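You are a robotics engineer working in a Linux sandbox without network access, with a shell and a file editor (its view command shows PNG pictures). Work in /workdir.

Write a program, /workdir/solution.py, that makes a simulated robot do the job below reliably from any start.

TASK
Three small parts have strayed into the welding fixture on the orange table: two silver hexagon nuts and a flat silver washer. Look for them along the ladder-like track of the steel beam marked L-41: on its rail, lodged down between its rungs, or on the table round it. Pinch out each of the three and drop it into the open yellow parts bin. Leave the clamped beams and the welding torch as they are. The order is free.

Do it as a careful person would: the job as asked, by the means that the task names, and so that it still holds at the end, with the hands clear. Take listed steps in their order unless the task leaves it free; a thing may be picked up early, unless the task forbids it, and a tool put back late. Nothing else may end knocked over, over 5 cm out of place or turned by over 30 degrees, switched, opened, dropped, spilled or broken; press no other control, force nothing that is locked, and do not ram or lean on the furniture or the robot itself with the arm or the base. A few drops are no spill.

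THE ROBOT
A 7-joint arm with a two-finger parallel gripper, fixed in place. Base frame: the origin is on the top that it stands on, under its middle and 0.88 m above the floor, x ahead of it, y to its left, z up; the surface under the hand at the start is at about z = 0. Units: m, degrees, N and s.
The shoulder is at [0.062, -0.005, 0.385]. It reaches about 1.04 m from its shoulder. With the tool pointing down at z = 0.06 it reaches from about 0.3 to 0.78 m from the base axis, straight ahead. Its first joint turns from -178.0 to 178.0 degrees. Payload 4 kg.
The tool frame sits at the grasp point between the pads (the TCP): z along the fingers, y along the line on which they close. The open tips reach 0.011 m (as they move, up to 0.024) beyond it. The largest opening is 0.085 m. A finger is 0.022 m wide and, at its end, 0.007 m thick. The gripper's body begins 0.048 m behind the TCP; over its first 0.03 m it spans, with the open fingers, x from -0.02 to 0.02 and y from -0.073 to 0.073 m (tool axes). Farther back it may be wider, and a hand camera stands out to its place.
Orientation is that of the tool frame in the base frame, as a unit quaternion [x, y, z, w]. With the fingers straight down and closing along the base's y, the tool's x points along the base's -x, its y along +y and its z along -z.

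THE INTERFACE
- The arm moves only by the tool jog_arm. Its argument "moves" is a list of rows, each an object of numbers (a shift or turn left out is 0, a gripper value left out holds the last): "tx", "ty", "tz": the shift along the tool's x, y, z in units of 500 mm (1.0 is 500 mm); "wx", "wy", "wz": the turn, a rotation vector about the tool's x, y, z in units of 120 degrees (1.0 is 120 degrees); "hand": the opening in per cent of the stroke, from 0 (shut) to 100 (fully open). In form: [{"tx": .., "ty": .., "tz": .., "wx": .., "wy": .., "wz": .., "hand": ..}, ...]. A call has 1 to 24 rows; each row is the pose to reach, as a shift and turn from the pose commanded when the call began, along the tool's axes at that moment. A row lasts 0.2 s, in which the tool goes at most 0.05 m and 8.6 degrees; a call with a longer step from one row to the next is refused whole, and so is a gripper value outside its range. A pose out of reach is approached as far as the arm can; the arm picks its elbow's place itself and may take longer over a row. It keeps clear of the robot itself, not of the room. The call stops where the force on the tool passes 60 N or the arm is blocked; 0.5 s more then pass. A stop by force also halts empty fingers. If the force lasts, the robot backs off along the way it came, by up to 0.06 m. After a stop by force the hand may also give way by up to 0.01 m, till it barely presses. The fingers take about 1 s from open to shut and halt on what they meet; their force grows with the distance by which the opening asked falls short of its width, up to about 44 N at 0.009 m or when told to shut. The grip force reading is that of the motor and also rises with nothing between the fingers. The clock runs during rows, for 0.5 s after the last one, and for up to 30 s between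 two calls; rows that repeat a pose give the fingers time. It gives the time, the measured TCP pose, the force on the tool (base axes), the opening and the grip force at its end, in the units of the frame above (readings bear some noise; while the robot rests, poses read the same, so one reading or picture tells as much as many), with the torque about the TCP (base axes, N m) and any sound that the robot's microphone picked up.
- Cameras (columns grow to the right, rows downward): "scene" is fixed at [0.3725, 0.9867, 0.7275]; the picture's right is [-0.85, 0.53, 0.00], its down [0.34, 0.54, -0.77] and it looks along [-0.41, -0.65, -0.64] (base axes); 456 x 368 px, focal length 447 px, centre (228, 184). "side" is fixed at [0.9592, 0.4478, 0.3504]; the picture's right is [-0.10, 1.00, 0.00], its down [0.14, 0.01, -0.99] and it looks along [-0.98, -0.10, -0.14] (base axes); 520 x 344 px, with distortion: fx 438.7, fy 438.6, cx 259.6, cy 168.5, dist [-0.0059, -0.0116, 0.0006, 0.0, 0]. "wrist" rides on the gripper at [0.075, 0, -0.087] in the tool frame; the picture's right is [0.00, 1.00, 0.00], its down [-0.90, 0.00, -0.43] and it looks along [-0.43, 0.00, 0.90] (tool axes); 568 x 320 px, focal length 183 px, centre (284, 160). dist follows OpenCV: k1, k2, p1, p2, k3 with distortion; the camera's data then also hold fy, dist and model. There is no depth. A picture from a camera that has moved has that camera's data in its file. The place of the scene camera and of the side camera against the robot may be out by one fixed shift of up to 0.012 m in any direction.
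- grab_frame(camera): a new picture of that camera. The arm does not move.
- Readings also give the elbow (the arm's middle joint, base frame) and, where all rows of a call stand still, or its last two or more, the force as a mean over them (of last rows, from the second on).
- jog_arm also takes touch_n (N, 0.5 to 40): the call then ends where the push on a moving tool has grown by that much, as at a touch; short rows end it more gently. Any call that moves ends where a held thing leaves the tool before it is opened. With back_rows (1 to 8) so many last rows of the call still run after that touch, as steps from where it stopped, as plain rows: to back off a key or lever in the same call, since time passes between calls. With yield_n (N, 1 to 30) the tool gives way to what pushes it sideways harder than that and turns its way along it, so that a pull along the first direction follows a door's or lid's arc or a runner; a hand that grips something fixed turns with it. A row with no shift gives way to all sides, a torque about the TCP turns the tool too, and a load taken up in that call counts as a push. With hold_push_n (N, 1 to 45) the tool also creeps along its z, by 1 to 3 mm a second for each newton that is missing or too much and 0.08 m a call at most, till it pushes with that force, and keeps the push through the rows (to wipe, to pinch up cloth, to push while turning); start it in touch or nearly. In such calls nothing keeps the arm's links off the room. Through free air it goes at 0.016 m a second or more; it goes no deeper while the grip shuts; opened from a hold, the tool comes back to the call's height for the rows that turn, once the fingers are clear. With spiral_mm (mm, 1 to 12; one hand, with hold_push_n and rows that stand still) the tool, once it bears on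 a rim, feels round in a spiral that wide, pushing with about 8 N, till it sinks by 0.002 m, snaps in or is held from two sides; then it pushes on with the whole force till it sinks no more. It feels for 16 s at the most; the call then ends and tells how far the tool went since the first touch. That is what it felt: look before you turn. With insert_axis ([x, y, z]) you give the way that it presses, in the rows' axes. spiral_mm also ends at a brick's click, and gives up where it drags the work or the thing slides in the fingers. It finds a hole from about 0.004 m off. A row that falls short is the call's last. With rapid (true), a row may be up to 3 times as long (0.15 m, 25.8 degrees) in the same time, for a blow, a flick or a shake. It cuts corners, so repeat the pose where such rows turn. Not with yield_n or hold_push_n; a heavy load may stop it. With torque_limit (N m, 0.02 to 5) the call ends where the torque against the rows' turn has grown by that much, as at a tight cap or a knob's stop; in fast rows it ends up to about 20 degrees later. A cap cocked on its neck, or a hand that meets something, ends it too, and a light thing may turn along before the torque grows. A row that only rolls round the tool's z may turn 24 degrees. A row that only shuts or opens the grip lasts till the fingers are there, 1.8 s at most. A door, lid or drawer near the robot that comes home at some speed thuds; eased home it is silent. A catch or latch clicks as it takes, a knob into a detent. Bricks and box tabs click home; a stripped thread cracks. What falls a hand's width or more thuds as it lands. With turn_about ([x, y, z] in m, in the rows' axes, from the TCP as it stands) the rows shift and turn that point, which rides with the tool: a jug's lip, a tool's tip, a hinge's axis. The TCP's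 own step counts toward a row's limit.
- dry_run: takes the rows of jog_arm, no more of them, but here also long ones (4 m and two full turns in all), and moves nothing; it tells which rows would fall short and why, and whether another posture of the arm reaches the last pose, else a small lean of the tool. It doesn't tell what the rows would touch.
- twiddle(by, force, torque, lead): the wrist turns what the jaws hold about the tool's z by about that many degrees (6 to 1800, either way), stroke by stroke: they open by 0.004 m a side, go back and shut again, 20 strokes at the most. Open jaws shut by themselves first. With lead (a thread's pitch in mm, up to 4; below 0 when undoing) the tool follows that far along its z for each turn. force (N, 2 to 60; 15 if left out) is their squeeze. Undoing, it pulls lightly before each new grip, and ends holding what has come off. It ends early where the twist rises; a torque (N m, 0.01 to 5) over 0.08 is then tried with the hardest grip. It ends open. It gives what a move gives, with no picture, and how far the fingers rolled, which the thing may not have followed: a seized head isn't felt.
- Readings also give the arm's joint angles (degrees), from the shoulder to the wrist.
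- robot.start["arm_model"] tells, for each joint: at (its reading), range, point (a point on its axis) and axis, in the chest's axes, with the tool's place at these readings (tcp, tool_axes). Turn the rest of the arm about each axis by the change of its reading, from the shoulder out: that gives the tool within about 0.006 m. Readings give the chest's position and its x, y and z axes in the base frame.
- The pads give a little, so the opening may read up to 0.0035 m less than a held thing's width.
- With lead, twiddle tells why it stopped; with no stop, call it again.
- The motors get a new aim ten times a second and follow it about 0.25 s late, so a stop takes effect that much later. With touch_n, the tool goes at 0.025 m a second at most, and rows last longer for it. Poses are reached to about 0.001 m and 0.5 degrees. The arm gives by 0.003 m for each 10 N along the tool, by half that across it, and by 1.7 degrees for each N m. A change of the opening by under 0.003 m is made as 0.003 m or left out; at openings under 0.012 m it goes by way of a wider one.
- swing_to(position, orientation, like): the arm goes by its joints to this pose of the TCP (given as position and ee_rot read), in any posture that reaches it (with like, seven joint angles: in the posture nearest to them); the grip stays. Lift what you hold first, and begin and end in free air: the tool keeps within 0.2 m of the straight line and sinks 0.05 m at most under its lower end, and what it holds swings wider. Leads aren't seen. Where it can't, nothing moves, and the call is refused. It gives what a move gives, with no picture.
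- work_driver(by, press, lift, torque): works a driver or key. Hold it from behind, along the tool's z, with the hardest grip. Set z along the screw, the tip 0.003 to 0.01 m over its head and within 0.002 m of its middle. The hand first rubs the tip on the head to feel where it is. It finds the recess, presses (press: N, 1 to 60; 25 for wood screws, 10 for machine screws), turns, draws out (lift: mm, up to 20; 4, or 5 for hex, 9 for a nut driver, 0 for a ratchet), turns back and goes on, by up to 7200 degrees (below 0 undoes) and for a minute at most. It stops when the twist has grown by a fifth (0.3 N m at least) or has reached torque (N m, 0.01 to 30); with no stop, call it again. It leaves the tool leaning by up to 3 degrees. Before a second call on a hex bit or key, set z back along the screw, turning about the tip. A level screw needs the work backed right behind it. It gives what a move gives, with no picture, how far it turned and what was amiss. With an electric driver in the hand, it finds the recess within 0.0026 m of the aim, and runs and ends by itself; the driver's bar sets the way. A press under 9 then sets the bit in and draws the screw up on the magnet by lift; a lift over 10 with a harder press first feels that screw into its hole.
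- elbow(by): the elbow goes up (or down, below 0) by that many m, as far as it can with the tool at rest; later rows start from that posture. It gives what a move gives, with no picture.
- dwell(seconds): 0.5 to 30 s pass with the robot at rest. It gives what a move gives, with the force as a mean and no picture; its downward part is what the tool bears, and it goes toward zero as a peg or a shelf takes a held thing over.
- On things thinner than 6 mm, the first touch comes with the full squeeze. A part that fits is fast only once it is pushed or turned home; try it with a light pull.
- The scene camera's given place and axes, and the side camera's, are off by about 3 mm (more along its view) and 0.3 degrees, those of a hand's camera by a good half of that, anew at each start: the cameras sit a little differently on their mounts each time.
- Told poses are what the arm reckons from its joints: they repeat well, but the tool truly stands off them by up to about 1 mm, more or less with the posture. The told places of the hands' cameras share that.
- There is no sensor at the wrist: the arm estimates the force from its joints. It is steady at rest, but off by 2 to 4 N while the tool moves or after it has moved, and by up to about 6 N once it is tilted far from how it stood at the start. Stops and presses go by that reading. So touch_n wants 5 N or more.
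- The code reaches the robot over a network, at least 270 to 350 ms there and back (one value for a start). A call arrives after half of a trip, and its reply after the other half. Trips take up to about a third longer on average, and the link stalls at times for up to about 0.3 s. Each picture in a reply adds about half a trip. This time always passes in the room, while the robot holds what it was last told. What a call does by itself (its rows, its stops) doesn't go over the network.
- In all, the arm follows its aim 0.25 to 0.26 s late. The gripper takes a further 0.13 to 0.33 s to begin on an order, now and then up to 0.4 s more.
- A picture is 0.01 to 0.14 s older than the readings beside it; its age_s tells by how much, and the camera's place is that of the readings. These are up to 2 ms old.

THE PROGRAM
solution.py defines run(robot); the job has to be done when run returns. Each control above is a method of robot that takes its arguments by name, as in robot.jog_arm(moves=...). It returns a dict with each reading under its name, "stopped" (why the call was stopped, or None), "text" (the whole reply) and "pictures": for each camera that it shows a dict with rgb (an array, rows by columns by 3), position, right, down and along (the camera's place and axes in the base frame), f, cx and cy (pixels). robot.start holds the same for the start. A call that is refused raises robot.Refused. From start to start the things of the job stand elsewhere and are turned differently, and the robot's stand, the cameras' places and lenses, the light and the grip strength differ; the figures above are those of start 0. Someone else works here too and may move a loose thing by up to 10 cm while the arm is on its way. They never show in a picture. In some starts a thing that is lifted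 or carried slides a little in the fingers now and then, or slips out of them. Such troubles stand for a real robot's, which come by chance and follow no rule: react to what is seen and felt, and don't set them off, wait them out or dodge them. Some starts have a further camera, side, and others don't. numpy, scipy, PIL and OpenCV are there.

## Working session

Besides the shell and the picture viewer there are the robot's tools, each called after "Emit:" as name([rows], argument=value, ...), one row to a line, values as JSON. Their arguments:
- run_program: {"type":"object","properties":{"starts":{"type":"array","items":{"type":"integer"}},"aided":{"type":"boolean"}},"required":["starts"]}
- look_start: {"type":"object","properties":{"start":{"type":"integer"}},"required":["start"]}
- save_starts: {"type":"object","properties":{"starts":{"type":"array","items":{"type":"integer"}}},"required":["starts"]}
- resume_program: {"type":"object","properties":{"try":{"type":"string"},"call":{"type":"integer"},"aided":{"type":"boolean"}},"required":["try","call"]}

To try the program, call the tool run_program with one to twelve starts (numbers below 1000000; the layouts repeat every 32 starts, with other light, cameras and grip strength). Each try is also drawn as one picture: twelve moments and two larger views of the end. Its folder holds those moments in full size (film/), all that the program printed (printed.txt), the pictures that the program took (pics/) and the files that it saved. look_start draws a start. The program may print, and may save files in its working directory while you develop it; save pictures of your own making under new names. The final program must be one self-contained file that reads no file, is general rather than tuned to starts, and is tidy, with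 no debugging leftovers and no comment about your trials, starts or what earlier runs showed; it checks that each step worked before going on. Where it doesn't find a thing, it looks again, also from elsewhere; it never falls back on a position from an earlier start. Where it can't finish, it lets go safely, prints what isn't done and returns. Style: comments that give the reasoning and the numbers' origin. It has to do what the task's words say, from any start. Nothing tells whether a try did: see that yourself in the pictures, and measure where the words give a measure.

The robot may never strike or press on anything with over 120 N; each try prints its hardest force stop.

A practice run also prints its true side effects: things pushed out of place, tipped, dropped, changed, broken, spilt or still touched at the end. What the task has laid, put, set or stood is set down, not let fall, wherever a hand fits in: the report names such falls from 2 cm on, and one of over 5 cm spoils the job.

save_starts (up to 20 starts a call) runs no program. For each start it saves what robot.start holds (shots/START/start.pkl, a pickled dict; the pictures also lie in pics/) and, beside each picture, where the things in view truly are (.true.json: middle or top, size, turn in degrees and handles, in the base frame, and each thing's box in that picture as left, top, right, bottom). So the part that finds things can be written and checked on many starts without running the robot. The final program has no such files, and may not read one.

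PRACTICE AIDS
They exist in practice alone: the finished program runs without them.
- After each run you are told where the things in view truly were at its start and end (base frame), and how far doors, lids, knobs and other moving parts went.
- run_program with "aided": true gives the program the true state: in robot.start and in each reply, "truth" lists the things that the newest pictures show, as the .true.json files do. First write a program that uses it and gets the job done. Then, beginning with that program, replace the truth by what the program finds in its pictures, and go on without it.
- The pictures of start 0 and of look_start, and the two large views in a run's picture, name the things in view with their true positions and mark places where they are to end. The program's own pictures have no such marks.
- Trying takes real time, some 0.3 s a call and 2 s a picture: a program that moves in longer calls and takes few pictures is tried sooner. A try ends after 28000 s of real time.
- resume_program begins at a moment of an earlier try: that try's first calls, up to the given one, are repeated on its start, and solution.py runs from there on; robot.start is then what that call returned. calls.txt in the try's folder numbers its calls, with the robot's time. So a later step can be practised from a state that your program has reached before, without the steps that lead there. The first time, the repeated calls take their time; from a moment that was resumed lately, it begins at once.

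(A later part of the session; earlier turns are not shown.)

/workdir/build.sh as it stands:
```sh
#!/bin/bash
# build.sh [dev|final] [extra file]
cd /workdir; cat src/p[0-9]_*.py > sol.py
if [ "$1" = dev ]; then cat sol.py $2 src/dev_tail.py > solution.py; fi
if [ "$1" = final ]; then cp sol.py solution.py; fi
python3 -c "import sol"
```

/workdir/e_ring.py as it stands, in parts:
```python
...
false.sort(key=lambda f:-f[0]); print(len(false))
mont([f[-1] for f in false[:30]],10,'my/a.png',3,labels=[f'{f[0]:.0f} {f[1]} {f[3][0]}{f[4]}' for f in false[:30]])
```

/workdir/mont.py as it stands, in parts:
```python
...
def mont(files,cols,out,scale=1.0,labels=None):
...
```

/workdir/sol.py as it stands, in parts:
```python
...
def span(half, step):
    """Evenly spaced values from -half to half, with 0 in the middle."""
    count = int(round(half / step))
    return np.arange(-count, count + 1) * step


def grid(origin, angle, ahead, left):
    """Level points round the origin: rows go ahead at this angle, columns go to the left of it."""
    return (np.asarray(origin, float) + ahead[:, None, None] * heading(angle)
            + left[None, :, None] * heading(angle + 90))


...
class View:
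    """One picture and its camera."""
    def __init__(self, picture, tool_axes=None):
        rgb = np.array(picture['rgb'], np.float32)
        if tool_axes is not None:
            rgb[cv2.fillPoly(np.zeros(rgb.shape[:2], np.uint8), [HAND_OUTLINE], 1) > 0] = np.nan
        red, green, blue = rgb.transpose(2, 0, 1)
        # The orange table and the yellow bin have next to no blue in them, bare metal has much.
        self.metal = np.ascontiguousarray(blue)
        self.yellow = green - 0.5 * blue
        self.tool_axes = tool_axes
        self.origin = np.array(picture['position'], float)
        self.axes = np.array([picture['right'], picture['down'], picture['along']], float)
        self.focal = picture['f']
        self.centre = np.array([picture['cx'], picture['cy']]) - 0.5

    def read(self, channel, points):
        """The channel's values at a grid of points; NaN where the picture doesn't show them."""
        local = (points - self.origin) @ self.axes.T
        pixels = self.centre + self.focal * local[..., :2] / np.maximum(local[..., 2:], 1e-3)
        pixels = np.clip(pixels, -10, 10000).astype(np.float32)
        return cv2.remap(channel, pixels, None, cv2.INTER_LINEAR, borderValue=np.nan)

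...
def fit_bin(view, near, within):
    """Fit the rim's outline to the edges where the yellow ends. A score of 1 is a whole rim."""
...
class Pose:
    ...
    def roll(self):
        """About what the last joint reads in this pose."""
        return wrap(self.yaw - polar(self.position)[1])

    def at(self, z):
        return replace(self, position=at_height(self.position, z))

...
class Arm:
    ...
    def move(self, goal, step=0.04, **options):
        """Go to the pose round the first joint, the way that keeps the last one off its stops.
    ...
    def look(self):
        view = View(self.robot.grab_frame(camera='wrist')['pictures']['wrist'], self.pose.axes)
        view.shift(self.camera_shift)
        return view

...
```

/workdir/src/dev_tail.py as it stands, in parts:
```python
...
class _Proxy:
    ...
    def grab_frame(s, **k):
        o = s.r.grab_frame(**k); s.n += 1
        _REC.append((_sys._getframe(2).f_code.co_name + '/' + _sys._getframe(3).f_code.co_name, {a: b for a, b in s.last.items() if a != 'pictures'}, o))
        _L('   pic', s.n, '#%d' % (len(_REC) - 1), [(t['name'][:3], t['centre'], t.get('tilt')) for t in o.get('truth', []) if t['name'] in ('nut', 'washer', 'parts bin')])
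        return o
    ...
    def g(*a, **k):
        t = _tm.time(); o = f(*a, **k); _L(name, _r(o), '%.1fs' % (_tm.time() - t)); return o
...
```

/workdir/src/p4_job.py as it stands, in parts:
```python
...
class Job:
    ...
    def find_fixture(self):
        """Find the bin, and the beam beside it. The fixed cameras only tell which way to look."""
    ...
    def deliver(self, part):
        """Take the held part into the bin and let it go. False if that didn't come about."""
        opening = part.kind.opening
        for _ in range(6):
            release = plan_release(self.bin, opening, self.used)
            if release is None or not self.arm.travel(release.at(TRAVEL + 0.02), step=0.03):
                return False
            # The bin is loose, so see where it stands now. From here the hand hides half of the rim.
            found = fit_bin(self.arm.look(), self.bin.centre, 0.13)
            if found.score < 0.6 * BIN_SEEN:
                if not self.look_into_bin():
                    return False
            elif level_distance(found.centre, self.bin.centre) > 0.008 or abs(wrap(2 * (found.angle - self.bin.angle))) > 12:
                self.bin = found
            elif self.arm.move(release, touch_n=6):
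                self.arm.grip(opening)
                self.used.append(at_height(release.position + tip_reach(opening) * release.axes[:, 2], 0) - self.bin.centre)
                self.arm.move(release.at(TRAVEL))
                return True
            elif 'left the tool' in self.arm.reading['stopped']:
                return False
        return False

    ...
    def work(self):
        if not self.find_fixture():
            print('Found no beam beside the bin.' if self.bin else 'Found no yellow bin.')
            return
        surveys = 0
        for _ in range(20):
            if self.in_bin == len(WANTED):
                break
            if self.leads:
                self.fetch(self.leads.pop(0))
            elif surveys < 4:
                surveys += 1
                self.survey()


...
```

Emit:
run_program(starts=[0,10,12], aided=true)

```text
start 0: the program ran to its end; ended at 147 s after 78 calls; force stops 0; side effects: none; picture: runs/010_start0/film.png
truly, at the start (base frame, m): nut middle [0.235, 0.45, 0.004], turned -90.0 degrees; parts bin middle [-0.009, 0.538, 0.063], turned -178.0 degrees; nut middle [0.202, 0.615, 0.074], turned -90.0 degrees; washer middle [0.192, 0.315, 0.071], turned -90.0 degrees; side pusher pad middle [0.307, 0.215, 0.05], slid to 0.001 (shut -0.022, open 0.003)
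truly, at the end (base frame, m): nut middle [0.028, 0.547, 0.008], turned -86.0 degrees; parts bin middle [0.03, 0.506, 0.063], turned -176.0 degrees; nut middle [0.046, 0.577, 0.008], turned -38.0 degrees; washer middle [-0.007, 0.539, 0.005], turned -87.0 degrees; steel beam workpiece middle [0.222, 0.465, 0.045], turned -90.0 degrees
truly, parts that move: side pusher pad slides from -22 (shut) to 3 (open) mm: 1 at the start, 1 to 1 on the way, 1 at the end; welding torch trigger slides from 0 (shut) to 4 (open) mm: -0 at the start, -0 to -0 on the way, -0 at the end; toggle clamp arm turns from -3 (shut) to 78 (open) degrees: -0.1 at the start, -0.1 to -0.1 on the way, -0.1 at the end; clamp piston rod slides from -4 (shut) to 50 (open) mm: -0.1 at the start, -0.1 to -0.1 on the way, -0.1 at the end; side pusher valve lever turns from -50 (shut) to 50 (open) degrees: 50 at the start, 50 to 50 on the way, 50 at the end
After the washer: 1 seen in the bin.
After the nut: 2 seen in the bin.
After the nut: 3 seen in the bin.
Done: both nuts and the washer lie in the bin.

start 10: the program ran to its end; ended at 164 s after 81 calls; force stops 0; side effects: none; picture: runs/010_start10/film.png
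truly, at the start (base frame, m): nut middle [0.35, -0.235, 0.004], turned 180.0 degrees; parts bin middle [0.609, 0.037, 0.063], turned -84.0 degrees; nut middle [0.515, -0.202, 0.074], turned 180.0 degrees; washer middle [0.215, -0.192, 0.071], turned 180.0 degrees
truly, at the end (base frame, m): nut middle [0.626, 0.056, 0.008], turned 3.0 degrees; parts bin middle [0.609, 0.037, 0.063], turned -84.0 degrees; nut middle [0.569, 0.029, 0.008], turned 42.0 degrees; washer middle [0.606, 0.036, 0.005], turned 6.0 degrees; toggle clamp arm middle [0.945, -0.131, 0.133], turned to -0.1 degrees (shut -3.0, open 78.0); steel beam workpiece middle [0.365, -0.222, 0.045], turned 180.0 degrees; clamp piston rod middle [0.945, -0.04, 0.088], slid to -0.0001 (shut -0.004, open 0.05)
truly, parts that move: toggle clamp arm turns from -3 (shut) to 78 (open) degrees: -0.1 at the start, -0.1 to -0.1 on the way, -0.1 at the end; side pusher pad slides from -22 (shut) to 3 (open) mm: 1 at the start, 1 to 1 on the way, 1 at the end; clamp piston rod slides from -4 (shut) to 50 (open) mm: -0.1 at the start, -0.1 to -0.1 on the way, -0.1 at the end; side pusher valve lever turns from -50 (shut) to 50 (open) degrees: 50 at the start, 50 to 50 on the way, 50 at the end; welding torch trigger slides from 0 (shut) to 4 (open) mm: -0 at the start, -0 to -0 on the way, -0 at the end
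After the washer: 1 seen in the bin.
After the nut: 2 seen in the bin.
After the nut: 3 seen in the bin.
Done: both nuts and the washer lie in the bin.

start 12: the program ran to its end; ended at 327 s after 165 calls; force stops 0; side effects: none; picture: runs/010_start12/film.png
truly, at the start (base frame, m): nut middle [0.235, 0.4, 0.004], turned -90.0 degrees; parts bin middle [0.001, 0.765, 0.063], turned 138.0 degrees; nut middle [0.202, 0.565, 0.074], turned -90.0 degrees; washer middle [0.192, 0.265, 0.071], turned -90.0 degrees; side pusher pad middle [0.307, 0.165, 0.05], slid to 0.001 (shut -0.022, open 0.003); steel beam workpiece middle [0.572, 0.415, 0.045], turned -90.0 degrees; side pusher pad middle [0.657, 0.165, 0.05], slid to 0.001 (shut -0.022, open 0.003)
truly, at the end (base frame, m): nut middle [0.054, 0.768, 0.008], turned 170.0 degrees; parts bin middle [0.021, 0.742, 0.063], turned 139.0 degrees; nut middle [0.008, 0.754, 0.011], turned 47.0 degrees; washer middle [0.013, 0.756, 0.005], turned 47.0 degrees; side pusher pad middle [0.307, 0.625, 0.05], slid to 0.001 (shut -0.022, open 0.003); steel beam workpiece middle [0.222, 0.415, 0.045], turned -90.0 degrees; clamp piston rod middle [0.39, 0.995, 0.088], slid to -0.0001 (shut -0.004, open 0.05); toggle clamp arm middle [0.131, 0.995, 0.133], turned to -0.1 degrees (shut -3.0, open 78.0); steel beam workpiece middle [0.572, 0.415, 0.045], turned -90.0 degrees; side pusher pad middle [0.307, 1.07, 0.05], slid to 0.001 (shut -0.022, open 0.003); clamp piston rod middle [0.04, 0.995, 0.088], slid to -0.0001 (shut -0.004, open 0.05)
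truly, parts that move: side pusher pad slides from -22 (shut) to 3 (open) mm: 1 at the start, 1 to 1 on the way, 1 at the end; toggle clamp arm turns from -3 (shut) to 78 (open) degrees: -0.1 at the start, -0.1 to -0.1 on the way, -0.1 at the end; clamp piston rod slides from -4 (shut) to 50 (open) mm: -0.1 at the start, -0.1 to -0.1 on the way, -0.1 at the end; side pusher valve lever turns from -50 (shut) to 50 (open) degrees: 50 at the start, 50 to 50 on the way, 50 at the end; welding torch trigger slides from 0 (shut) to 4 (open) mm: -0 at the start, -0 to -0 on the way, -0 at the end
After the washer: 1 seen in the bin.
After the nut: 1 seen in the bin.
After the nut: 2 seen in the bin.
Not done: only 2 of the 3 parts were seen in the bin.
```

```bash
cd /workdir && head -150 runs/010_start12/log.txt | sed -e "s/'position'/p/g; s/'centre'/c/g; s/'score'/s/g; s/the force on the tool changed.*asked//" | cut -c1-210 | awk 'NR<=112'
```

```text
   jog 1 21 {}  t 4.9 [-0.0828, 0.5814, 0.4129] F [2.0, 0.8, 1.3] 0.0851 0.1 [107, 43, 8, 42, -6, 95, -83]  
   jog 2 1 {}  t 6.3 [-0.1177, 0.5778, 0.4126] F [0.8, 0.3, 0.2] 0.0851 0.1 [110, 44, 10, 39, -7, 97, -94]  
   pic 3 #0 [('nut', [0.235, 0.4, 0.004], 0), ('par', [0.001, 0.765, 0.063], 0), ('nut', [0.202, 0.565, 0.074], 0), ('was', [0.192, 0.265, 0.071], 0)]
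fit_bin {c: [0.003, 0.7643, 0.0], 'angle': 48.0, s: 0.5562} 2.1s
fit_beam {'origin': [-0.0435, 0.8083, 0.0], 'angle': 136.5, s: 0.0694} 0.7s
   jog 4 6 {}  t 11.0 [0.0878, 0.6032, 0.4137] F [-0.3, 0.8, -1.3] 0.0851 0.2 [91, 43, 13, 41, -9, 96, -93]  
   pic 5 #1 [('nut', [0.235, 0.4, 0.004], 0), ('par', [0.001, 0.765, 0.063], 0), ('nut', [0.202, 0.565, 0.074], 0), ('was', [0.192, 0.265, 0.071], 0)]
fit_beam {'origin': [0.245, 0.7643, 0.0], 'angle': 0.0, s: 0.4913} 0.5s
   jog 6 12 {}  t 15.3 [0.1689, 0.2196, 0.2444] F [-0.7, 0.4, -0.2] 0.0851 0.1 [73, 7, 10, 135, -2, 38, -60]  
   pic 7 #2 [('nut', [0.235, 0.4, 0.004], 0), ('par', [0.001, 0.765, 0.063], 0), ('nut', [0.202, 0.565, 0.074], 0), ('was', [0.192, 0.265, 0.071], 0)]
   jog 8 4 {}  t 17.6 [0.1706, 0.3701, 0.2422] F [1.0, -0.6, 0.0] 0.0851 0.2 [80, 23, 10, 112, -5, 46, -68]  
   pic 9 #3 [('nut', [0.235, 0.4, 0.004], 0), ('par', [0.001, 0.765, 0.063], 0), ('nut', [0.202, 0.565, 0.074], 0), ('was', [0.192, 0.265, 0.071], 0)]
   jog 10 4 {}  t 19.8 [0.1707, 0.5203, 0.2431] F [0.5, -0.2, -0.3] 0.0851 0.0 [83, 38, 9, 83, -6, 59, -73]  
   pic 11 #4 [('nut', [0.235, 0.4, 0.004], 0), ('par', [0.001, 0.765, 0.063], 0), ('nut', [0.202, 0.565, 0.074], 0), ('was', [0.192, 0.265, 0.071], 0)]
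   jog 12 4 {}  t 22.1 [0.1691, 0.6697, 0.2434] F [-0.8, -1.4, -0.7] 0.0851 0.0 [83, 60, 9, 37, -8, 83, -78]  
   pic 13 #5 [('nut', [0.235, 0.4, 0.004], 0), ('par', [0.001, 0.765, 0.063], 0), ('nut', [0.202, 0.565, 0.074], 0), ('was', [0.192, 0.265, 0.071], 0)]
fit_beam {'origin': [0.245, 0.4442, 0.0], 'angle': 0.0, s: 0.6375} 0.1s
sightings [{'kind': 'nut', 'top': [0.2394, 0.4018, 0.008], s: 97.7859}, {'kind': 'washer', 'top': [0.195, 0.2662, 0.0725], s: 94.1172}] 0.5s
sightings [{'kind': 'nut', 'top': [0.2383, 0.4001, 0.008], s: 128.6707}, {'kind': 'washer', 'top': [0.1951, 0.2645, 0.0725], s: 104.9844}, {'kind': 'nut', 'top': [0.2047, 0.5681, 0.078], s: 97.209}] 0.9s
sightings [{'kind': 'nut', 'top': [0.2048, 0.5661, 0.078], s: 104.5801}, {'kind': 'nut', 'top': [0.2396, 0.3993, 0.008], s: 97.9744}] 0.7s
sightings [{'kind': 'nut', 'top': [0.205, 0.5634, 0.078], s: 107.082}] 0.5s
   jog 14 11 {}  t 27.9 [0.122, 0.2654, 0.1816] F [1.2, -1.4, 0.0] 0.0851 0.0 [83, 20, 8, 136, -7, 23, -69]  
   pic 15 #6 [('nut', [0.235, 0.4, 0.004], 0), ('par', [0.001, 0.765, 0.063], 0), ('nut', [0.202, 0.565, 0.074], 0), ('was', [0.192, 0.265, 0.071], 0)]
sightings [{'kind': 'nut', 'top': [0.2392, 0.4033, 0.008], s: 151.9219}, {'kind': 'washer', 'top': [0.196, 0.2665, 0.0725], s: 106.5977}] 0.3s
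   jog 16 20 {}  t 33.6 [0.252, 0.2335, 0.1834] F [0.9, 0.8, -0.9] 0.0851 0.0 [21, 28, -39, 130, 34, 32, 71]  
   jog 17 3 {}  t 35.0 [0.2714, 0.2212, 0.1828] F [0.0, -0.3, -0.3] 0.0851 0.1 [12, 31, -46, 129, 40, 35, 92]  
   pic 18 #7 [('nut', [0.235, 0.4, 0.004], 0), ('par', [0.001, 0.765, 0.063], 0), ('nut', [0.202, 0.565, 0.074], 0), ('was', [0.192, 0.265, 0.071], 0)]
   jog 19 20 {}  t 40.4 [0.1435, 0.3052, 0.1824] F [0.9, -0.2, 0.7] 0.0851 0.1 [74, 24, -1, 128, 0, 28, -51]  
   jog 20 3 {}  t 41.9 [0.1209, 0.3115, 0.1832] F [1.2, -0.5, 0.4] 0.0851 0.0 [84, 24, 7, 128, -5, 28, -74]  
   pic 21 #8 [('nut', [0.235, 0.4, 0.004], 0), ('par', [0.001, 0.765, 0.063], 0), ('nut', [0.202, 0.565, 0.074], 0), ('was', [0.192, 0.265, 0.071], 0)]
   jog 22 20 {}  t 47.3 [0.2662, 0.238, 0.1827] F [0.7, -0.2, -0.1] 0.0851 0.1 [19, 30, -40, 128, 35, 34, 73]  
   pic 23 #9 [('nut', [0.235, 0.4, 0.004], 0), ('par', [0.001, 0.765, 0.063], 0), ('nut', [0.202, 0.565, 0.074], 0), ('was', [0.192, 0.265, 0.071], 0)]
measure [{'kind': 'washer', 'top': [0.1918, 0.2646, 0.0767], s: 110.5166}, [-0.0039, 0.0012]] 0.1s
fit_beam {'origin': [0.2405, 0.2646, 0.0], 'angle': 0.0, s: 0.4885} 0.1s
plan_grasp {p: [0.1918, 0.2646, 0.0935], 'yaw': 0.0, 'lean': [0.0, 0.0, 0.0]} 0.0s
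   jog 24 1 {} 32.0 t 49.9 [0.2661, 0.238, 0.1827] F [0.7, -0.2, -0.1] 0.0315 0.1 [19, 30, -40, 128, 35, 34, 72]  
   jog 25 20 {}  t 54.8 [0.1916, 0.2646, 0.163] F [0.8, 0.1, -0.2] 0.0315 0.0 [68, 25, 6, 133, -8, 22, -55]  
   pic 26 #10 [('nut', [0.235, 0.4, 0.004], 0), ('par', [0.001, 0.765, 0.063], 0), ('nut', [0.202, 0.565, 0.074], 0), ('was', [0.192, 0.265, 0.071], 0)]
   jog 27 2 {'touch_n': 8}  t 58.8 [0.1914, 0.264, 0.0998] F [0.9, 0.0, -0.4] 0.0315 0.0 [65, 37, 2, 135, -10, 8, -53]  
   jog 28 12 {'touch_n': 5}  t 61.2 [0.1916, 0.2652, 0.0934] F [1.0, -0.4, 0.5] 0.0315 0.1 [65, 38, 2, 135, -10, 7, -53] ose now lies on the row's line, as far along as the tool got 
feel_down True 3.0s
   jog 29 1 {} 23.3 t 62.7 [0.1917, 0.2655, 0.0939] F [0.5, 0.2, 0.9] 0.0239 0.6 [65, 38, 2, 135, -10, 7, -53]  
   jog 30 1 {} 28.0 t 64.1 [0.1916, 0.2651, 0.0937] F [-0.4, 0.0, 1.9] 0.0276 0.2 [65, 38, 2, 135, -10, 7, -53]  
   jog 31 1 {} 23.1 t 65.6 [0.1915, 0.2647, 0.0939] F [0.6, -1.8, 1.0] 0.0239 2.2 [65, 38, 2, 135, -10, 7, -53]  
   jog 32 3 {}  t 67.0 [0.1919, 0.2647, 0.1748] F [0.8, -0.2, -0.7] 0.0239 2.8 [70, 23, 8, 133, -8, 24, -55]  
pick True 11.7s
plan_release {p: [0.0031, 0.7357, 0.0651], 'yaw': 138.0, 'lean': [-0.2977, 3.9889, 0.0]} 0.0s
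   jog 33 20 {}  t 72.0 [0.0021, 0.7355, 0.193] F [0.8, 0.7, 0.1] 0.0239 2.4 [92, 75, -23, 16, 22, 87, 40]  
   pic 34 #11 [('nut', [0.235, 0.4, 0.004], 0), ('par', [0.001, 0.765, 0.063], 0), ('nut', [0.202, 0.565, 0.074], 0), ('was', [0.003, 0.737, 0.171], 4)]
fit_bin {c: [-0.0258, 0.7398, 0.0], 'angle': 48.0, s: 0.6059} 0.4s
plan_release {p: [-0.0259, 0.7129, 0.0635], 'yaw': 138.0, 'lean': [-0.0, 0.0, 0.0]} 0.0s
   jog 35 2 {}  t 74.2 [-0.0254, 0.7131, 0.1958] F [0.5, -0.7, -0.5] 0.0239 1.7 [94, 74, -23, 18, 22, 89, 37]  
   pic 36 #12 [('nut', [0.235, 0.4, 0.004], 0), ('par', [0.001, 0.765, 0.063], 0), ('nut', [0.202, 0.565, 0.074], 0), ('was', [-0.025, 0.713, 0.173], 0)]
fit_bin {c: [-0.0008, 0.7676, 0.0], 'angle': 228.0, s: 0.5227} 0.4s
plan_release {p: [0.0129, 0.7523, 0.0666], 'yaw': 138.0, 'lean': [-0.6312, 7.9751, 0.0]} 0.1s
   jog 37 2 {}  t 76.6 [0.0139, 0.7524, 0.1949] F [1.0, 0.6, -0.2] 0.0239 1.9 [90, 73, -23, 21, 22, 80, 40]  
   pic 38 #13 [('nut', [0.235, 0.4, 0.004], 0), ('par', [0.001, 0.765, 0.063], 0), ('nut', [0.202, 0.565, 0.074], 0), ('was', [0.014, 0.755, 0.173], 8)]
fit_bin {c: [-0.0006, 0.7641, 0.0], 'angle': 228.0, s: 0.6331} 0.4s
   jog 39 4 {'touch_n': 6}  t 83.5 [0.0123, 0.7524, 0.0664] F [1.7, 0.0, 0.0] 0.0239 2.3 [89, 80, -22, 29, 23, 65, 38]  
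   jog 40 1 {} 32.0 t 85.0 [0.0123, 0.7524, 0.0666] F [1.7, -0.1, 0.1] 0.0315 0.1 [89, 80, -22, 29, 23, 65, 38]  
   jog 41 3 {}  t 86.5 [0.0124, 0.7517, 0.1746] F [0.5, 0.4, 0.1] 0.0315 0.1 [89, 72, -22, 26, 22, 76, 39]  
deliver True 15.0s
   jog 42 3 {}  t 88.0 [0.0534, 0.7301, 0.2658] F [0.8, -1.0, -1.8] 0.0315 0.1 [85, 63, -23, 29, 21, 81, 42]  
   pic 43 #14 [('nut', [0.235, 0.4, 0.004], 0), ('par', [0.021, 0.742, 0.063], 0), ('nut', [0.202, 0.565, 0.074], 0), ('was', [0.013, 0.756, 0.005], 0)]
fit_bin {c: [0.0201, 0.7422, 0.0], 'angle': 228.0, s: 0.6951} 0.6s
   jog 44 4 {}  t 90.8 [0.0759, 0.7153, 0.4041] F [1.4, 0.4, 0.1] 0.0315 0.1 [84, 54, -23, 25, 19, 89, 44]  
   pic 45 #15 [('nut', [0.235, 0.4, 0.004], 0), ('par', [0.021, 0.742, 0.063], 0), ('nut', [0.202, 0.565, 0.074], 0), ('was', [0.013, 0.756, 0.005], 0)]
fit_bin {c: [0.0201, 0.7422, 0.0], 'angle': 228.0, s: 0.9163} 0.6s
count_in_bin 1 0.0s
   jog 46 19 {}  t 96.5 [0.1292, 0.5682, 0.1828] F [1.0, 0.0, 0.6] 0.0315 0.0 [85, 48, 3, 76, -3, 56, -81]  
   pic 47 #16 [('nut', [0.235, 0.4, 0.004], 0), ('par', [0.021, 0.742, 0.063], 0), ('nut', [0.202, 0.565, 0.074], 0), ('was', [0.013, 0.756, 0.005], 0)]
sightings [{'kind': 'nut', 'top': [0.202, 0.5641, 0.078], s: 113.7344}] 0.2s
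   jog 48 2 {}  t 98.6 [0.1268, 0.5193, 0.1835] F [1.2, 0.9, 1.0] 0.0315 0.1 [84, 42, 3, 88, -3, 50, -80]  
   pic 49 #17 [('nut', [0.235, 0.4, 0.004], 0), ('par', [0.021, 0.742, 0.063], 0), ('nut', [0.202, 0.565, 0.074], 0), ('was', [0.013, 0.756, 0.005], 0)]
   jog 50 3 {}  t 100.7 [0.1271, 0.6083, 0.1813] F [1.5, -1.9, -0.5] 0.0315 0.1 [85, 53, 3, 65, -3, 63, -82]  
   pic 51 #18 [('nut', [0.235, 0.4, 0.004], 0), ('par', [0.021, 0.742, 0.063], 0), ('nut', [0.202, 0.565, 0.074], 0), ('was', [0.013, 0.756, 0.005], 0)]
measure [{'kind': 'nut', 'top': [0.2016, 0.5645, 0.0807], s: 116.7656}, [-0.0, 0.0]] 0.0s
fit_beam {'origin': [0.2395, 0.5645, 0.0], 'angle': 0.25, s: 0.1987} 0.0s
plan_grasp {p: [0.2016, 0.5645, 0.0939], 'yaw': 0.0, 'lean': [0.0, 0.0, 0.0]} 0.0s
   jog 52 1 {} 27.0 t 102.7 [0.1272, 0.6088, 0.1824] F [0.2, -0.9, 0.1] 0.0268 0.1 [85, 53, 3, 65, -3, 62, -82]  
   jog 53 3 {}  t 104.2 [0.2018, 0.5644, 0.1677] F [1.6, 0.8, -1.1] 0.0268 0.1 [77, 50, 3, 75, -3, 56, -74]  
   pic 54 #19 [('nut', [0.235, 0.4, 0.004], 0), ('par', [0.021, 0.742, 0.063], 0), ('nut', [0.202, 0.565, 0.074], 0), ('was', [0.013, 0.756, 0.005], 0)]
   jog 55 2 {'touch_n': 8}  t 108.2 [0.202, 0.5648, 0.1] F [0.2, -0.2, 0.6] 0.0268 0.0 [77, 56, 3, 76, -3, 48, -74]  
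   jog 56 12 {'touch_n': 5}  t 111.4 [0.2019, 0.5655, 0.0939] F [0.7, -1.5, 1.3] 0.0268 0.0 [77, 57, 3, 76, -3, 47, -73] ose now lies on the row's line, as far along as the tool got 
feel_down True 3.7s
   jog 57 1 {} 0.0 t 112.8 [0.202, 0.5655, 0.0943] F [0.1, -1.7, 1.6] 0.0188 25.9 [77, 57, 3, 76, -3, 47, -73]  
   jog 58 3 {}  t 114.3 [0.2005, 0.5633, 0.174] F [0.3, 0.3, -1.3] 0.0188 25.7 [78, 49, 3, 74, -3, 56, -74]  
pick True 8.1s
plan_release {p: [0.0069, 0.7509, 0.0668], 'yaw': 138.0, 'lean': [-0.43, 7.9884, 0.0]} 0.0s
   jog 59 19 {}  t 119.0 [0.0073, 0.7513, 0.1942] F [1.2, -0.5, -0.7] 0.0188 26.4 [90, 72, -23, 23, 23, 79, 39]  
   pic 60 #20 [('nut', [0.235, 0.4, 0.004], 0), ('par', [0.021, 0.742, 0.063], 0), ('nut', [0.008, 0.754, 0.175], 8), ('was', [0.013, 0.756, 0.005], 0)]
fit_bin {c: [0.0201, 0.7422, 0.0], 'angle': 228.0, s: 0.4342} 0.4s
   jog 61 4 {'touch_n': 6}  t 125.8 [0.0066, 0.7511, 0.0677] F [0.5, -0.6, 0.6] 0.0188 25.1 [89, 79, -22, 30, 23, 65, 38]  
   jog 62 1 {} 27.0 t 127.2 [0.0067, 0.751, 0.0678] F [0.5, -0.5, 0.7] 0.0276 0.0 [89, 79, -22, 30, 23, 65, 38]  
   jog 63 3 {}  t 129.4 [0.0068, 0.7509, 0.1739] F [1.1, -0.7, 0.8] 0.0276 0.0 [90, 73, -22, 26, 22, 76, 39]  
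deliver True 11.0s
   jog 64 4 {}  t 131.9 [0.0744, 0.6946, 0.2718] F [0.9, 0.3, 0.2] 0.0276 0.0 [84, 63, -23, 29, 20, 88, 43]  
   pic 65 #21 [('nut', [0.235, 0.4, 0.004], 0), ('par', [0.021, 0.742, 0.063], 0), ('nut', [0.008, 0.754, 0.011], 0), ('was', [0.013, 0.756, 0.005], 0)]
fit_bin {c: [0.0219, 0.7405, 0.0], 'angle': 228.0, s: 0.6937} 0.6s
count_in_bin 1 0.0s
   jog 66 18 {}  t 137.6 [0.1648, 0.4021, 0.1839] F [0.7, -0.2, 0.9] 0.0276 0.0 [79, 32, 6, 110, -5, 38, -71]  
   pic 67 #22 [('nut', [0.235, 0.4, 0.004], 0), ('par', [0.021, 0.742, 0.063], 0), ('nut', [0.008, 0.754, 0.011], 0), ('was', [0.013, 0.756, 0.005], 0)]
sightings [{'kind': 'nut', 'top': [0.2347, 0.3987, 0.008], s: 152.019}] 0.3s
   jog 68 2 {}  t 139.6 [0.1595, 0.3534, 0.1824] F [1.1, 0.1, -0.5] 0.0276 0.0 [78, 28, 5, 120, -4, 33, -69]  
   pic 69 #23 [('nut', [0.235, 0.4, 0.004], 0), ('par', [0.021, 0.742, 0.063], 0), ('nut', [0.008, 0.754, 0.011], 0), ('was', [0.013, 0.756, 0.005], 0)]
   jog 70 3 {}  t 141.8 [0.1599, 0.4441, 0.1827] F [0.9, 0.0, -1.0] 0.0276 0.1 [81, 36, 6, 102, -5, 42, -73]  
   pic 71 #24 [('nut', [0.235, 0.4, 0.004], 0), ('par', [0.021, 0.742, 0.063], 0), ('nut', [0.008, 0.754, 0.011], 0), ('was', [0.013, 0.756, 0.005], 0)]
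measure [{'kind': 'nut', 'top': [0.2352, 0.3991, 0.0111], s: 159.9189}, [0.0, 0.0]] 0.1s
fit_beam {'origin': [0.2405, 0.3991, 0.0], 'angle': 0.25, s: 0.7968} 0.0s
find_rungs [-0.103, 0.074] 0.0s
plan_grasp {p: [0.2352, 0.3991, 0.0239], 'yaw': 0.25, 'lean': [0.0, 0.0, 0.0]} 0.0s
   jog 72 1 {} 27.0 t 143.5 [0.16, 0.4438, 0.1827] F [0.7, -0.5, -1.5] 0.0276 0.0 [81, 36, 6, 102, -5, 42, -73]  
```

```bash
cd /workdir && cat > rec.py <<'E'
import pickle, glob, numpy as np
from sol import *
def rec(d): return pickle.load(open(d+'/rec.pkl','rb'))
def view(r,shift=(0,0)):
    v=View(r[2]['pictures']['wrist'],Rotation.from_quat(r[1]['ee_rot']).as_matrix()); v.origin=v.origin+v.tool_axes[:,:len(shift)]@np.array(shift); return v
def bgr(r): return list(r[2]['pictures'].values())[0]['rgb'][...,::-1].copy()
E
cat > t2.py <<'E'
from rec import *
import matplotlib; matplotlib.use('Agg'); import matplotlib.pyplot as plt
R=rec('runs/010_start12')
fig,ax=plt.subplots(3,1,figsize=(14,9))
for a,z in zip(ax,(0.065,0.02,0.005)):
    for k in (22,23,24) if z>0.05 else (16,17,18):
        v=view(R[k],(-0.0039,0.0012,0.003))
        ys=np.arange(0.25,0.52,0.0005) if z>0.05 else np.arange(0.47,0.68,0.0005)
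        pts=grid([0.242,0,z],90,ys,span(0.015,0.003))
        a.plot(ys,np.median(v.read(v.metal,pts),axis=1))
    a.grid(); a.set_xticks(np.arange(ys[0],ys[-1],0.01)); a.set_title(str(z))
plt.tight_layout(); plt.savefig('my/a.png',dpi=90)
E
python3 t2.py; grep -n "pic\|fit_bin\|touch_n': 6" runs/010_start0/log.txt | sed -n 14,22p | cut -c1-200
```

```text
45:   pic 30 #11 [('nut', [0.235, 0.45, 0.004], 0), ('par', [-0.009, 0.538, 0.063], 0), ('nut', [0.202, 0.615, 0.074], 0), ('was', [-0.007, 0.541, 0.172], 0)]
46:fit_bin {'centre': [-0.0074, 0.5368, 0.0], 'angle': 273.0, 'score': 0.5692} 0.4s
47:   jog 31 4 {'touch_n': 6}  t 63.6 [-0.0071, 0.5392, 0.064] F [-0.3, -1.0, 1.3] 0.0241 3.2 [96, 56, -2, 86, 3, 38, -96]  
52:   pic 35 #12 [('nut', [0.235, 0.45, 0.004], 0), ('par', [0.03, 0.506, 0.063], 0), ('nut', [0.202, 0.615, 0.074], 0), ('was', [-0.007, 0.539, 0.005], 0)]
53:fit_bin {'centre': [0.0294, 0.5036, 0.0], 'angle': 273.0, 'score': 0.6051} 0.6s
55:   pic 37 #13 [('nut', [0.235, 0.45, 0.004], 0), ('par', [0.03, 0.506, 0.063], 0), ('nut', [0.202, 0.615, 0.074], 0), ('was', [-0.007, 0.539, 0.005], 0)]
56:fit_bin {'centre': [0.0294, 0.5036, 0.0], 'angle': 273.0, 'score': 0.9566} 0.6s
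59:   pic 39 #14 [('nut', [0.235, 0.45, 0.004], 0), ('par', [0.03, 0.506, 0.063], 0), ('nut', [0.202, 0.615, 0.074], 0), ('was', [-0.007, 0.539, 0.005], 0)]
62:   pic 41 #15 [('nut', [0.235, 0.45, 0.004], 0), ('par', [0.03, 0.506, 0.063], 0), ('nut', [0.202, 0.615, 0.074], 0), ('was', [-0.007, 0.539, 0.005], 0)]Traceback (most recent call last):
  File "/workdir/t2.py", line 2, in <module>
    import matplotlib; matplotlib.use('Agg'); import matplotlib.pyplot as plt
    ^^^^^^^^^^^^^^^^^
ModuleNotFoundError: No module named 'matplotlib'
```

View /workdir/my/a.png

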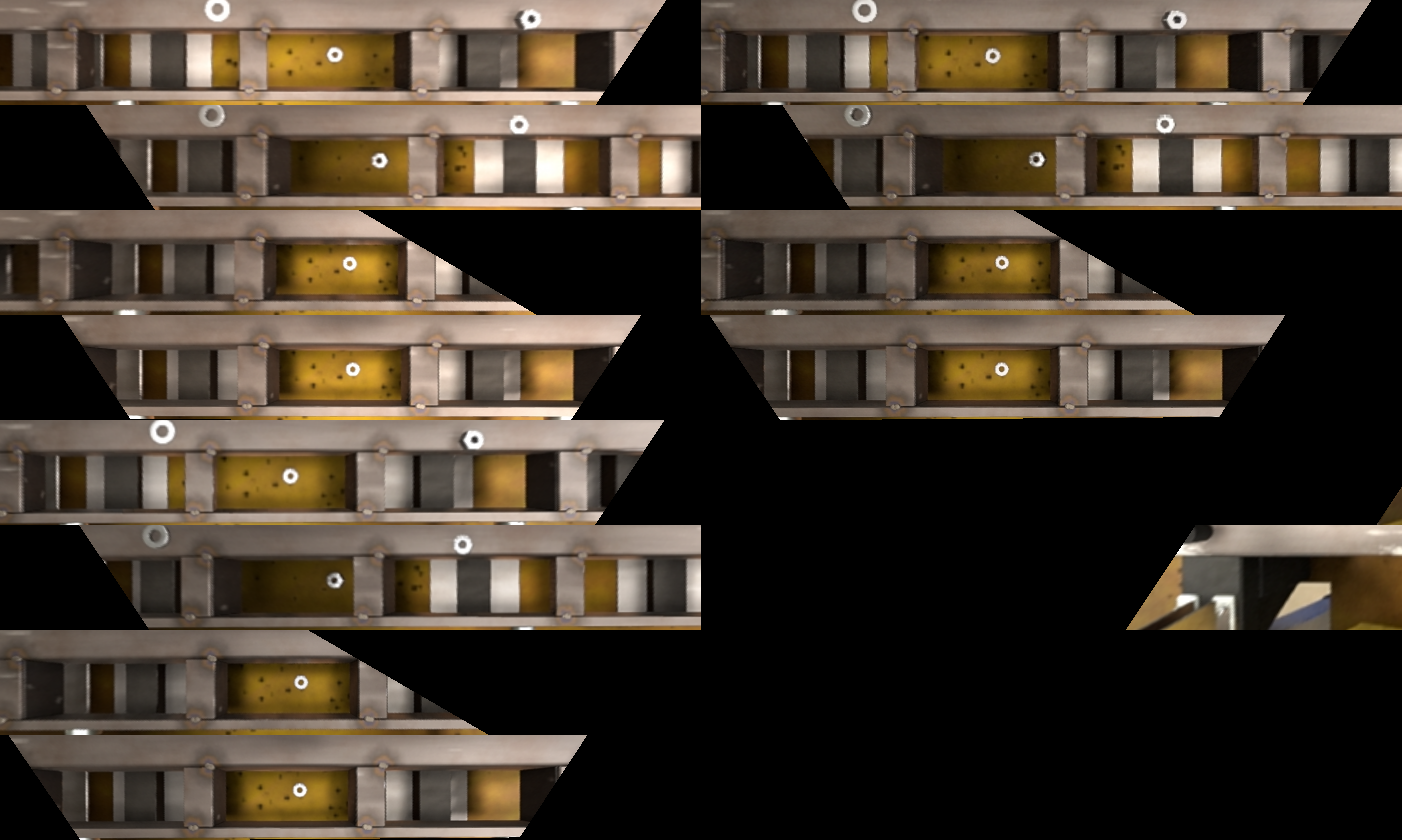

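```bash
cd /workdir && cat > t2.py <<'E'
from rec import *
R=rec('runs/010_start12')
for ks,ys,z in (((23,22,24),np.arange(0.25,0.52,0.0005),0.065),((17,16,18),np.arange(0.49,0.65,0.0005),0.0)):
    for k in ks:
        v=view(R[k],(-0.0039,0.0012,0.003))
        pts=grid([0.242,0,z],90,ys,span(0.015,0.003))
        p=np.nan_to_num(np.median(v.read(v.metal,pts),axis=1)); g=np.roll(p,-2)-np.roll(p,2)
        i=np.flatnonzero((abs(g)==ndimage.maximum_filter1d(abs(g),9))&(abs(g)>14))
        print(np.round(v.origin,3),[(round(ys[j]*1000,1).item(),int(g[j])) for j in i[1:-1]])
E
python3 t2.py; grep -n "fit_b\|find_rungs\|measure" runs/010_start10/log.txt | cut -c1-150
```

```text
[0.231 0.352 0.266] [(272.5, -94), (284.5, 51), (312.0, -56), (318.5, -18), (383.5, 14), (458.5, 65), (486.0, 35), (494.5, -19), (499.0, -21), (504.5, -44), (513.5, 43)]
[0.236 0.4   0.268] [(259.0, 55), (312.5, -51), (324.5, -25), (397.5, 16), (402.5, -14), (457.0, 76), (488.5, 89)]
[0.231 0.442 0.267] [(260.0, -28), (269.0, 45), (312.0, -48), (329.5, -19), (406.0, 27), (411.0, -23), (456.0, 76), (484.5, -61), (498.0, 110)]
[0.199 0.518 0.267] [(550.0, -105), (594.0, 84)]
[0.201 0.566 0.267] [(548.5, -110), (590.5, 107)]
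[0.198 0.607 0.266] [(545.0, -113), (588.5, 108)]
4:fit_bin {'centre': [0.6057, 0.0363, 0.0], 'angle': 6.0, 'score': 0.9625} 2.3s
5:fit_beam {'origin': [0.6214, -0.0826, 0.0], 'angle': 97.5, 'score': 0.0692} 0.5s
8:fit_beam {'origin': [0.6057, -0.2417, 0.0], 'angle': 270.0, 'score': 0.4046} 0.5s
17:fit_beam {'origin': [0.5045, -0.2432, 0.0], 'angle': 270.0, 'score': 0.668} 0.2s
31:measure [{'kind': 'washer', 'top': [0.2148, -0.1916, 0.073], 'score': 118.3327}, [-0.0025, -0.0017]] 0.1s
32:fit_beam {'origin': [0.2148, -0.2407, 0.0], 'angle': 269.75, 'score': 0.2809} 0.1s
47:fit_bin {'centre': [0.6107, 0.0369, 0.0], 'angle': 6.0, 'score': 0.5998} 0.4s
54:fit_bin {'centre': [0.6084, 0.0341, 0.0], 'angle': 6.0, 'score': 0.6967} 0.7s
64:measure [{'kind': 'nut', 'top': [0.5149, -0.2016, 0.0786], 'score': 117.4489}, [-0.0, 0.0]] 0.0s
65:fit_beam {'origin': [0.5147, -0.2405, 0.0], 'angle': 269.75, 'score': 0.1701} 0.0s
80:fit_bin {'centre': [0.6079, 0.0391, 0.0], 'angle': 6.0, 'score': 0.6471} 0.4s
87:fit_bin {'centre': [0.6084, 0.0341, 0.0], 'angle': 6.0, 'score': 0.6934} 0.6s
97:measure [{'kind': 'nut', 'top': [0.3491, -0.235, 0.0085], 'score': 160.7971}, [-0.0, 0.0]] 0.0s
98:fit_beam {'origin': [0.3491, -0.2407, 0.0], 'angle': 269.75, 'score': 0.8564} 0.0s
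99:find_rungs [-0.102, 0.073] 0.0s
115:fit_bin {'centre': [0.6079, 0.0391, 0.0], 'angle': 6.0, 'score': 0.5488} 0.4s
122:fit_bin {'centre': [0.6084, 0.0341, 0.0], 'angle': 6.0, 'score': 0.6885} 0.7s
```

```bash
cd /workdir && python3 - <<'E'
def sub(f,*pairs):
    s=open(f).read()
    for a,b in pairs:
        assert s.count(a)==1,(f,a,s.count(a))
        s=s.replace(a,b)
    open(f,'w').write(s)
open('ed.py','w').write('''def sub(f,*pairs):
    s=open(f).read()
    for a,b in pairs:
        assert s.count(a)==1,(f,a,s.count(a))
        s=s.replace(a,b)
    open(f,'w').write(s)
def between(f,a,b,new):
    s=open(f).read(); i=s.index(a); j=s.index(b,i) if b else len(s)
    open(f,'w').write(s[:i]+new+s[j:])
''')
sub('src/p4_job.py',("""            elif self.arm.move(release, touch_n=6):
""","""            elif all([(self.arm.move(release.at(z), touch_n=6), self.arm.look())[0] for z in (0.175, 0.16, 0.14, 0.11, release.position[2])]):
"""),("        if not self.find_fixture():","        self.in_bin = 2\n        if not self.find_fixture():"),("        for _ in range(20):","        for _ in range(2):"))
E
./build.sh dev
```

```text
(no output)
```

Emit:
run_program(starts=[0,12,4], aided=true)

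```text
start 0: the program ran to its end; ended at 75 s after 44 calls; force stops 0; side effects: none; picture: runs/011_start0/film.png
truly, at the start (base frame, m): nut middle [0.235, 0.45, 0.004], turned -90.0 degrees; parts bin middle [-0.009, 0.538, 0.063], turned -178.0 degrees; nut middle [0.202, 0.615, 0.074], turned -90.0 degrees; washer middle [0.192, 0.315, 0.071], turned -90.0 degrees; side pusher pad middle [0.307, 0.215, 0.05], slid to 0.001 (shut -0.022, open 0.003)
truly, at the end (base frame, m): nut middle [0.235, 0.45, 0.004], turned -90.0 degrees; parts bin middle [-0.009, 0.538, 0.063], turned -178.0 degrees; nut middle [0.202, 0.615, 0.074], turned -90.0 degrees; washer middle [-0.007, 0.54, 0.005], turned -87.0 degrees; steel beam workpiece middle [0.222, 0.465, 0.045], turned -90.0 degrees
truly, parts that move: side pusher pad slides from -22 (shut) to 3 (open) mm: 1 at the start, 1 to 1 on the way, 1 at the end; welding torch trigger slides from 0 (shut) to 4 (open) mm: -0 at the start, -0 to -0 on the way, -0 at the end; toggle clamp arm turns from -3 (shut) to 78 (open) degrees: -0.1 at the start, -0.1 to -0.1 on the way, -0.1 at the end; clamp piston rod slides from -4 (shut) to 50 (open) mm: -0.1 at the start, -0.1 to -0.1 on the way, -0.1 at the end; side pusher valve lever turns from -50 (shut) to 50 (open) degrees: 50 at the start, 50 to 50 on the way, 50 at the end
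After the washer: 1 seen in the bin.
Not done: only 1 of the 3 parts were seen in the bin.

start 12: the program ran to its end; ended at 92 s after 46 calls; force stops 0; side effects: none; picture: runs/011_start12/film.png
truly, at the start (base frame, m): nut middle [0.235, 0.4, 0.004], turned -90.0 degrees; parts bin middle [0.001, 0.765, 0.063], turned 138.0 degrees; nut middle [0.202, 0.565, 0.074], turned -90.0 degrees; washer middle [0.192, 0.265, 0.071], turned -90.0 degrees; side pusher pad middle [0.307, 0.165, 0.05], slid to 0.001 (shut -0.022, open 0.003); steel beam workpiece middle [0.572, 0.415, 0.045], turned -90.0 degrees; side pusher pad middle [0.657, 0.165, 0.05], slid to 0.001 (shut -0.022, open 0.003)
truly, at the end (base frame, m): nut middle [0.235, 0.4, 0.004], turned -90.0 degrees; parts bin middle [0.001, 0.765, 0.063], turned 138.0 degrees; nut middle [0.202, 0.565, 0.074], turned -90.0 degrees; washer middle [0.184, 0.291, 0.071], turned -90.0 degrees; side pusher pad middle [0.307, 0.165, 0.05], slid to 0.001 (shut -0.022, open 0.003); steel beam workpiece middle [0.222, 0.415, 0.045], turned -90.0 degrees; welding torch middle [0.369, -0.013, 0.016], turned -50.0 degrees; steel beam workpiece middle [0.572, 0.415, 0.045], turned -90.0 degrees
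truly, parts that move: side pusher pad slides from -22 (shut) to 3 (open) mm: 1 at the start, 1 to 1 on the way, 1 at the end; toggle clamp arm turns from -3 (shut) to 78 (open) degrees: -0.1 at the start, -0.1 to -0.1 on the way, -0.1 at the end; clamp piston rod slides from -4 (shut) to 50 (open) mm: -0.1 at the start, -0.1 to -0.1 on the way, -0.1 at the end; side pusher valve lever turns from -50 (shut) to 50 (open) degrees: 50 at the start, 50 to 50 on the way, 50 at the end; welding torch trigger slides from 0 (shut) to 4 (open) mm: -0 at the start, -0 to -0 on the way, -0 at the end
The jaws found no washer.
Not done: only 2 of the 3 parts were seen in the bin.

start 4: the program ran to its end; ended at 92 s after 49 calls; force stops 0; side effects: none; picture: runs/011_start4/film.png
truly, at the start (base frame, m): nut middle [0.235, 0.4, 0.004], turned -90.0 degrees; parts bin middle [0.052, 0.641, 0.063], turned 169.0 degrees; nut middle [0.202, 0.565, 0.074], turned -90.0 degrees; washer middle [0.192, 0.265, 0.071], turned -90.0 degrees; steel beam workpiece middle [0.222, 0.415, 0.045], turned -90.0 degrees
truly, at the end (base frame, m): nut middle [0.235, 0.4, 0.004], turned -90.0 degrees; parts bin middle [0.027, 0.694, 0.063], turned 166.0 degrees; nut middle [0.202, 0.565, 0.074], turned -90.0 degrees; washer middle [0.051, 0.642, 0.005], turned -102.0 degrees; toggle clamp arm middle [0.131, 0.995, 0.133], turned to -0.1 degrees (shut -3.0, open 78.0); side pusher pad middle [0.307, 0.625, 0.05], slid to 0.001 (shut -0.022, open 0.003); clamp piston rod middle [0.04, 0.995, 0.088], slid to -0.0001 (shut -0.004, open 0.05)
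truly, parts that move: side pusher pad slides from -22 (shut) to 3 (open) mm: 1 at the start, 1 to 1 on the way, 1 at the end; toggle clamp arm turns from -3 (shut) to 78 (open) degrees: -0.1 at the start, -0.1 to -0.1 on the way, -0.1 at the end; clamp piston rod slides from -4 (shut) to 50 (open) mm: -0.1 at the start, -0.1 to -0.1 on the way, -0.1 at the end; side pusher valve lever turns from -50 (shut) to 50 (open) degrees: 50 at the start, 50 to 50 on the way, 50 at the end; welding torch trigger slides from 0 (shut) to 4 (open) mm: -0 at the start, -0 to -0 on the way, -0 at the end
After the washer: 1 seen in the bin.
Not done: only 1 of the 3 parts were seen in the bin.
```

```bash
cd /workdir && cat > t2.py <<'E'
from rec import *; from mont import mont
ims=[];lab=[]
for d in ('runs/011_start0','runs/011_start4'):
    R=[r for r in rec(d) if 'deliver' in r[0]]
    for r in R:
        b=[t for t in r[2]['truth'] if t['name']=='parts bin'][0]
        f=fit_bin(view(r),np.array(b['centre']),0.12)
        print(r[1]['position'],b['centre'],np.round(f.centre,3),f.angle,round(f.score,2))
    for r in (R[-4],R[-2],R[-1]): ims.append(bgr(r)); lab.append(r[1]['position'][2])
mont(ims,3,'my/b.png',0.85,labels=lab)
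E
python3 t2.py
```

```text
[-0.007, 0.5387, 0.1934] [-0.009, 0.538, 0.063] [-0.007  0.541  0.   ] 273.0 0.58
[-0.0073, 0.5394, 0.1751] [-0.009, 0.538, 0.063] [-0.007  0.538  0.   ] 273.0 0.56
[-0.0077, 0.5387, 0.1604] [-0.009, 0.538, 0.063] [-0.007  0.538  0.   ] 273.0 0.55
[-0.0073, 0.5396, 0.1394] [-0.009, 0.538, 0.063] [-0.007  0.538  0.   ] 273.0 0.52
[-0.0074, 0.5395, 0.1098] [-0.009, 0.538, 0.063] [-0.007  0.538  0.   ] 273.0 0.4
[-0.0076, 0.539, 0.0643] [-0.009, 0.538, 0.063] [-0.045  0.501  0.   ] 183.0 0.27
[0.0508, 0.6429, 0.1958] [0.052, 0.641, 0.063] [0.052 0.641 0.   ] 261.0 0.49
[0.0516, 0.6412, 0.1744] [0.027, 0.694, 0.063] [0.027 0.694 0.   ] 255.0 0.38
[0.0508, 0.6422, 0.1605] [0.027, 0.694, 0.063] [0.029 0.693 0.   ] 255.0 0.37
[0.0505, 0.6415, 0.1398] [0.027, 0.694, 0.063] [0.029 0.691 0.   ] 255.0 0.35
[0.0507, 0.6423, 0.11] [0.027, 0.694, 0.063] [0.029 0.691 0.   ] 255.0 0.28
[0.0512, 0.6415, 0.0639] [0.027, 0.694, 0.063] [-0.053  0.605  0.   ] 138.0 0.25
```

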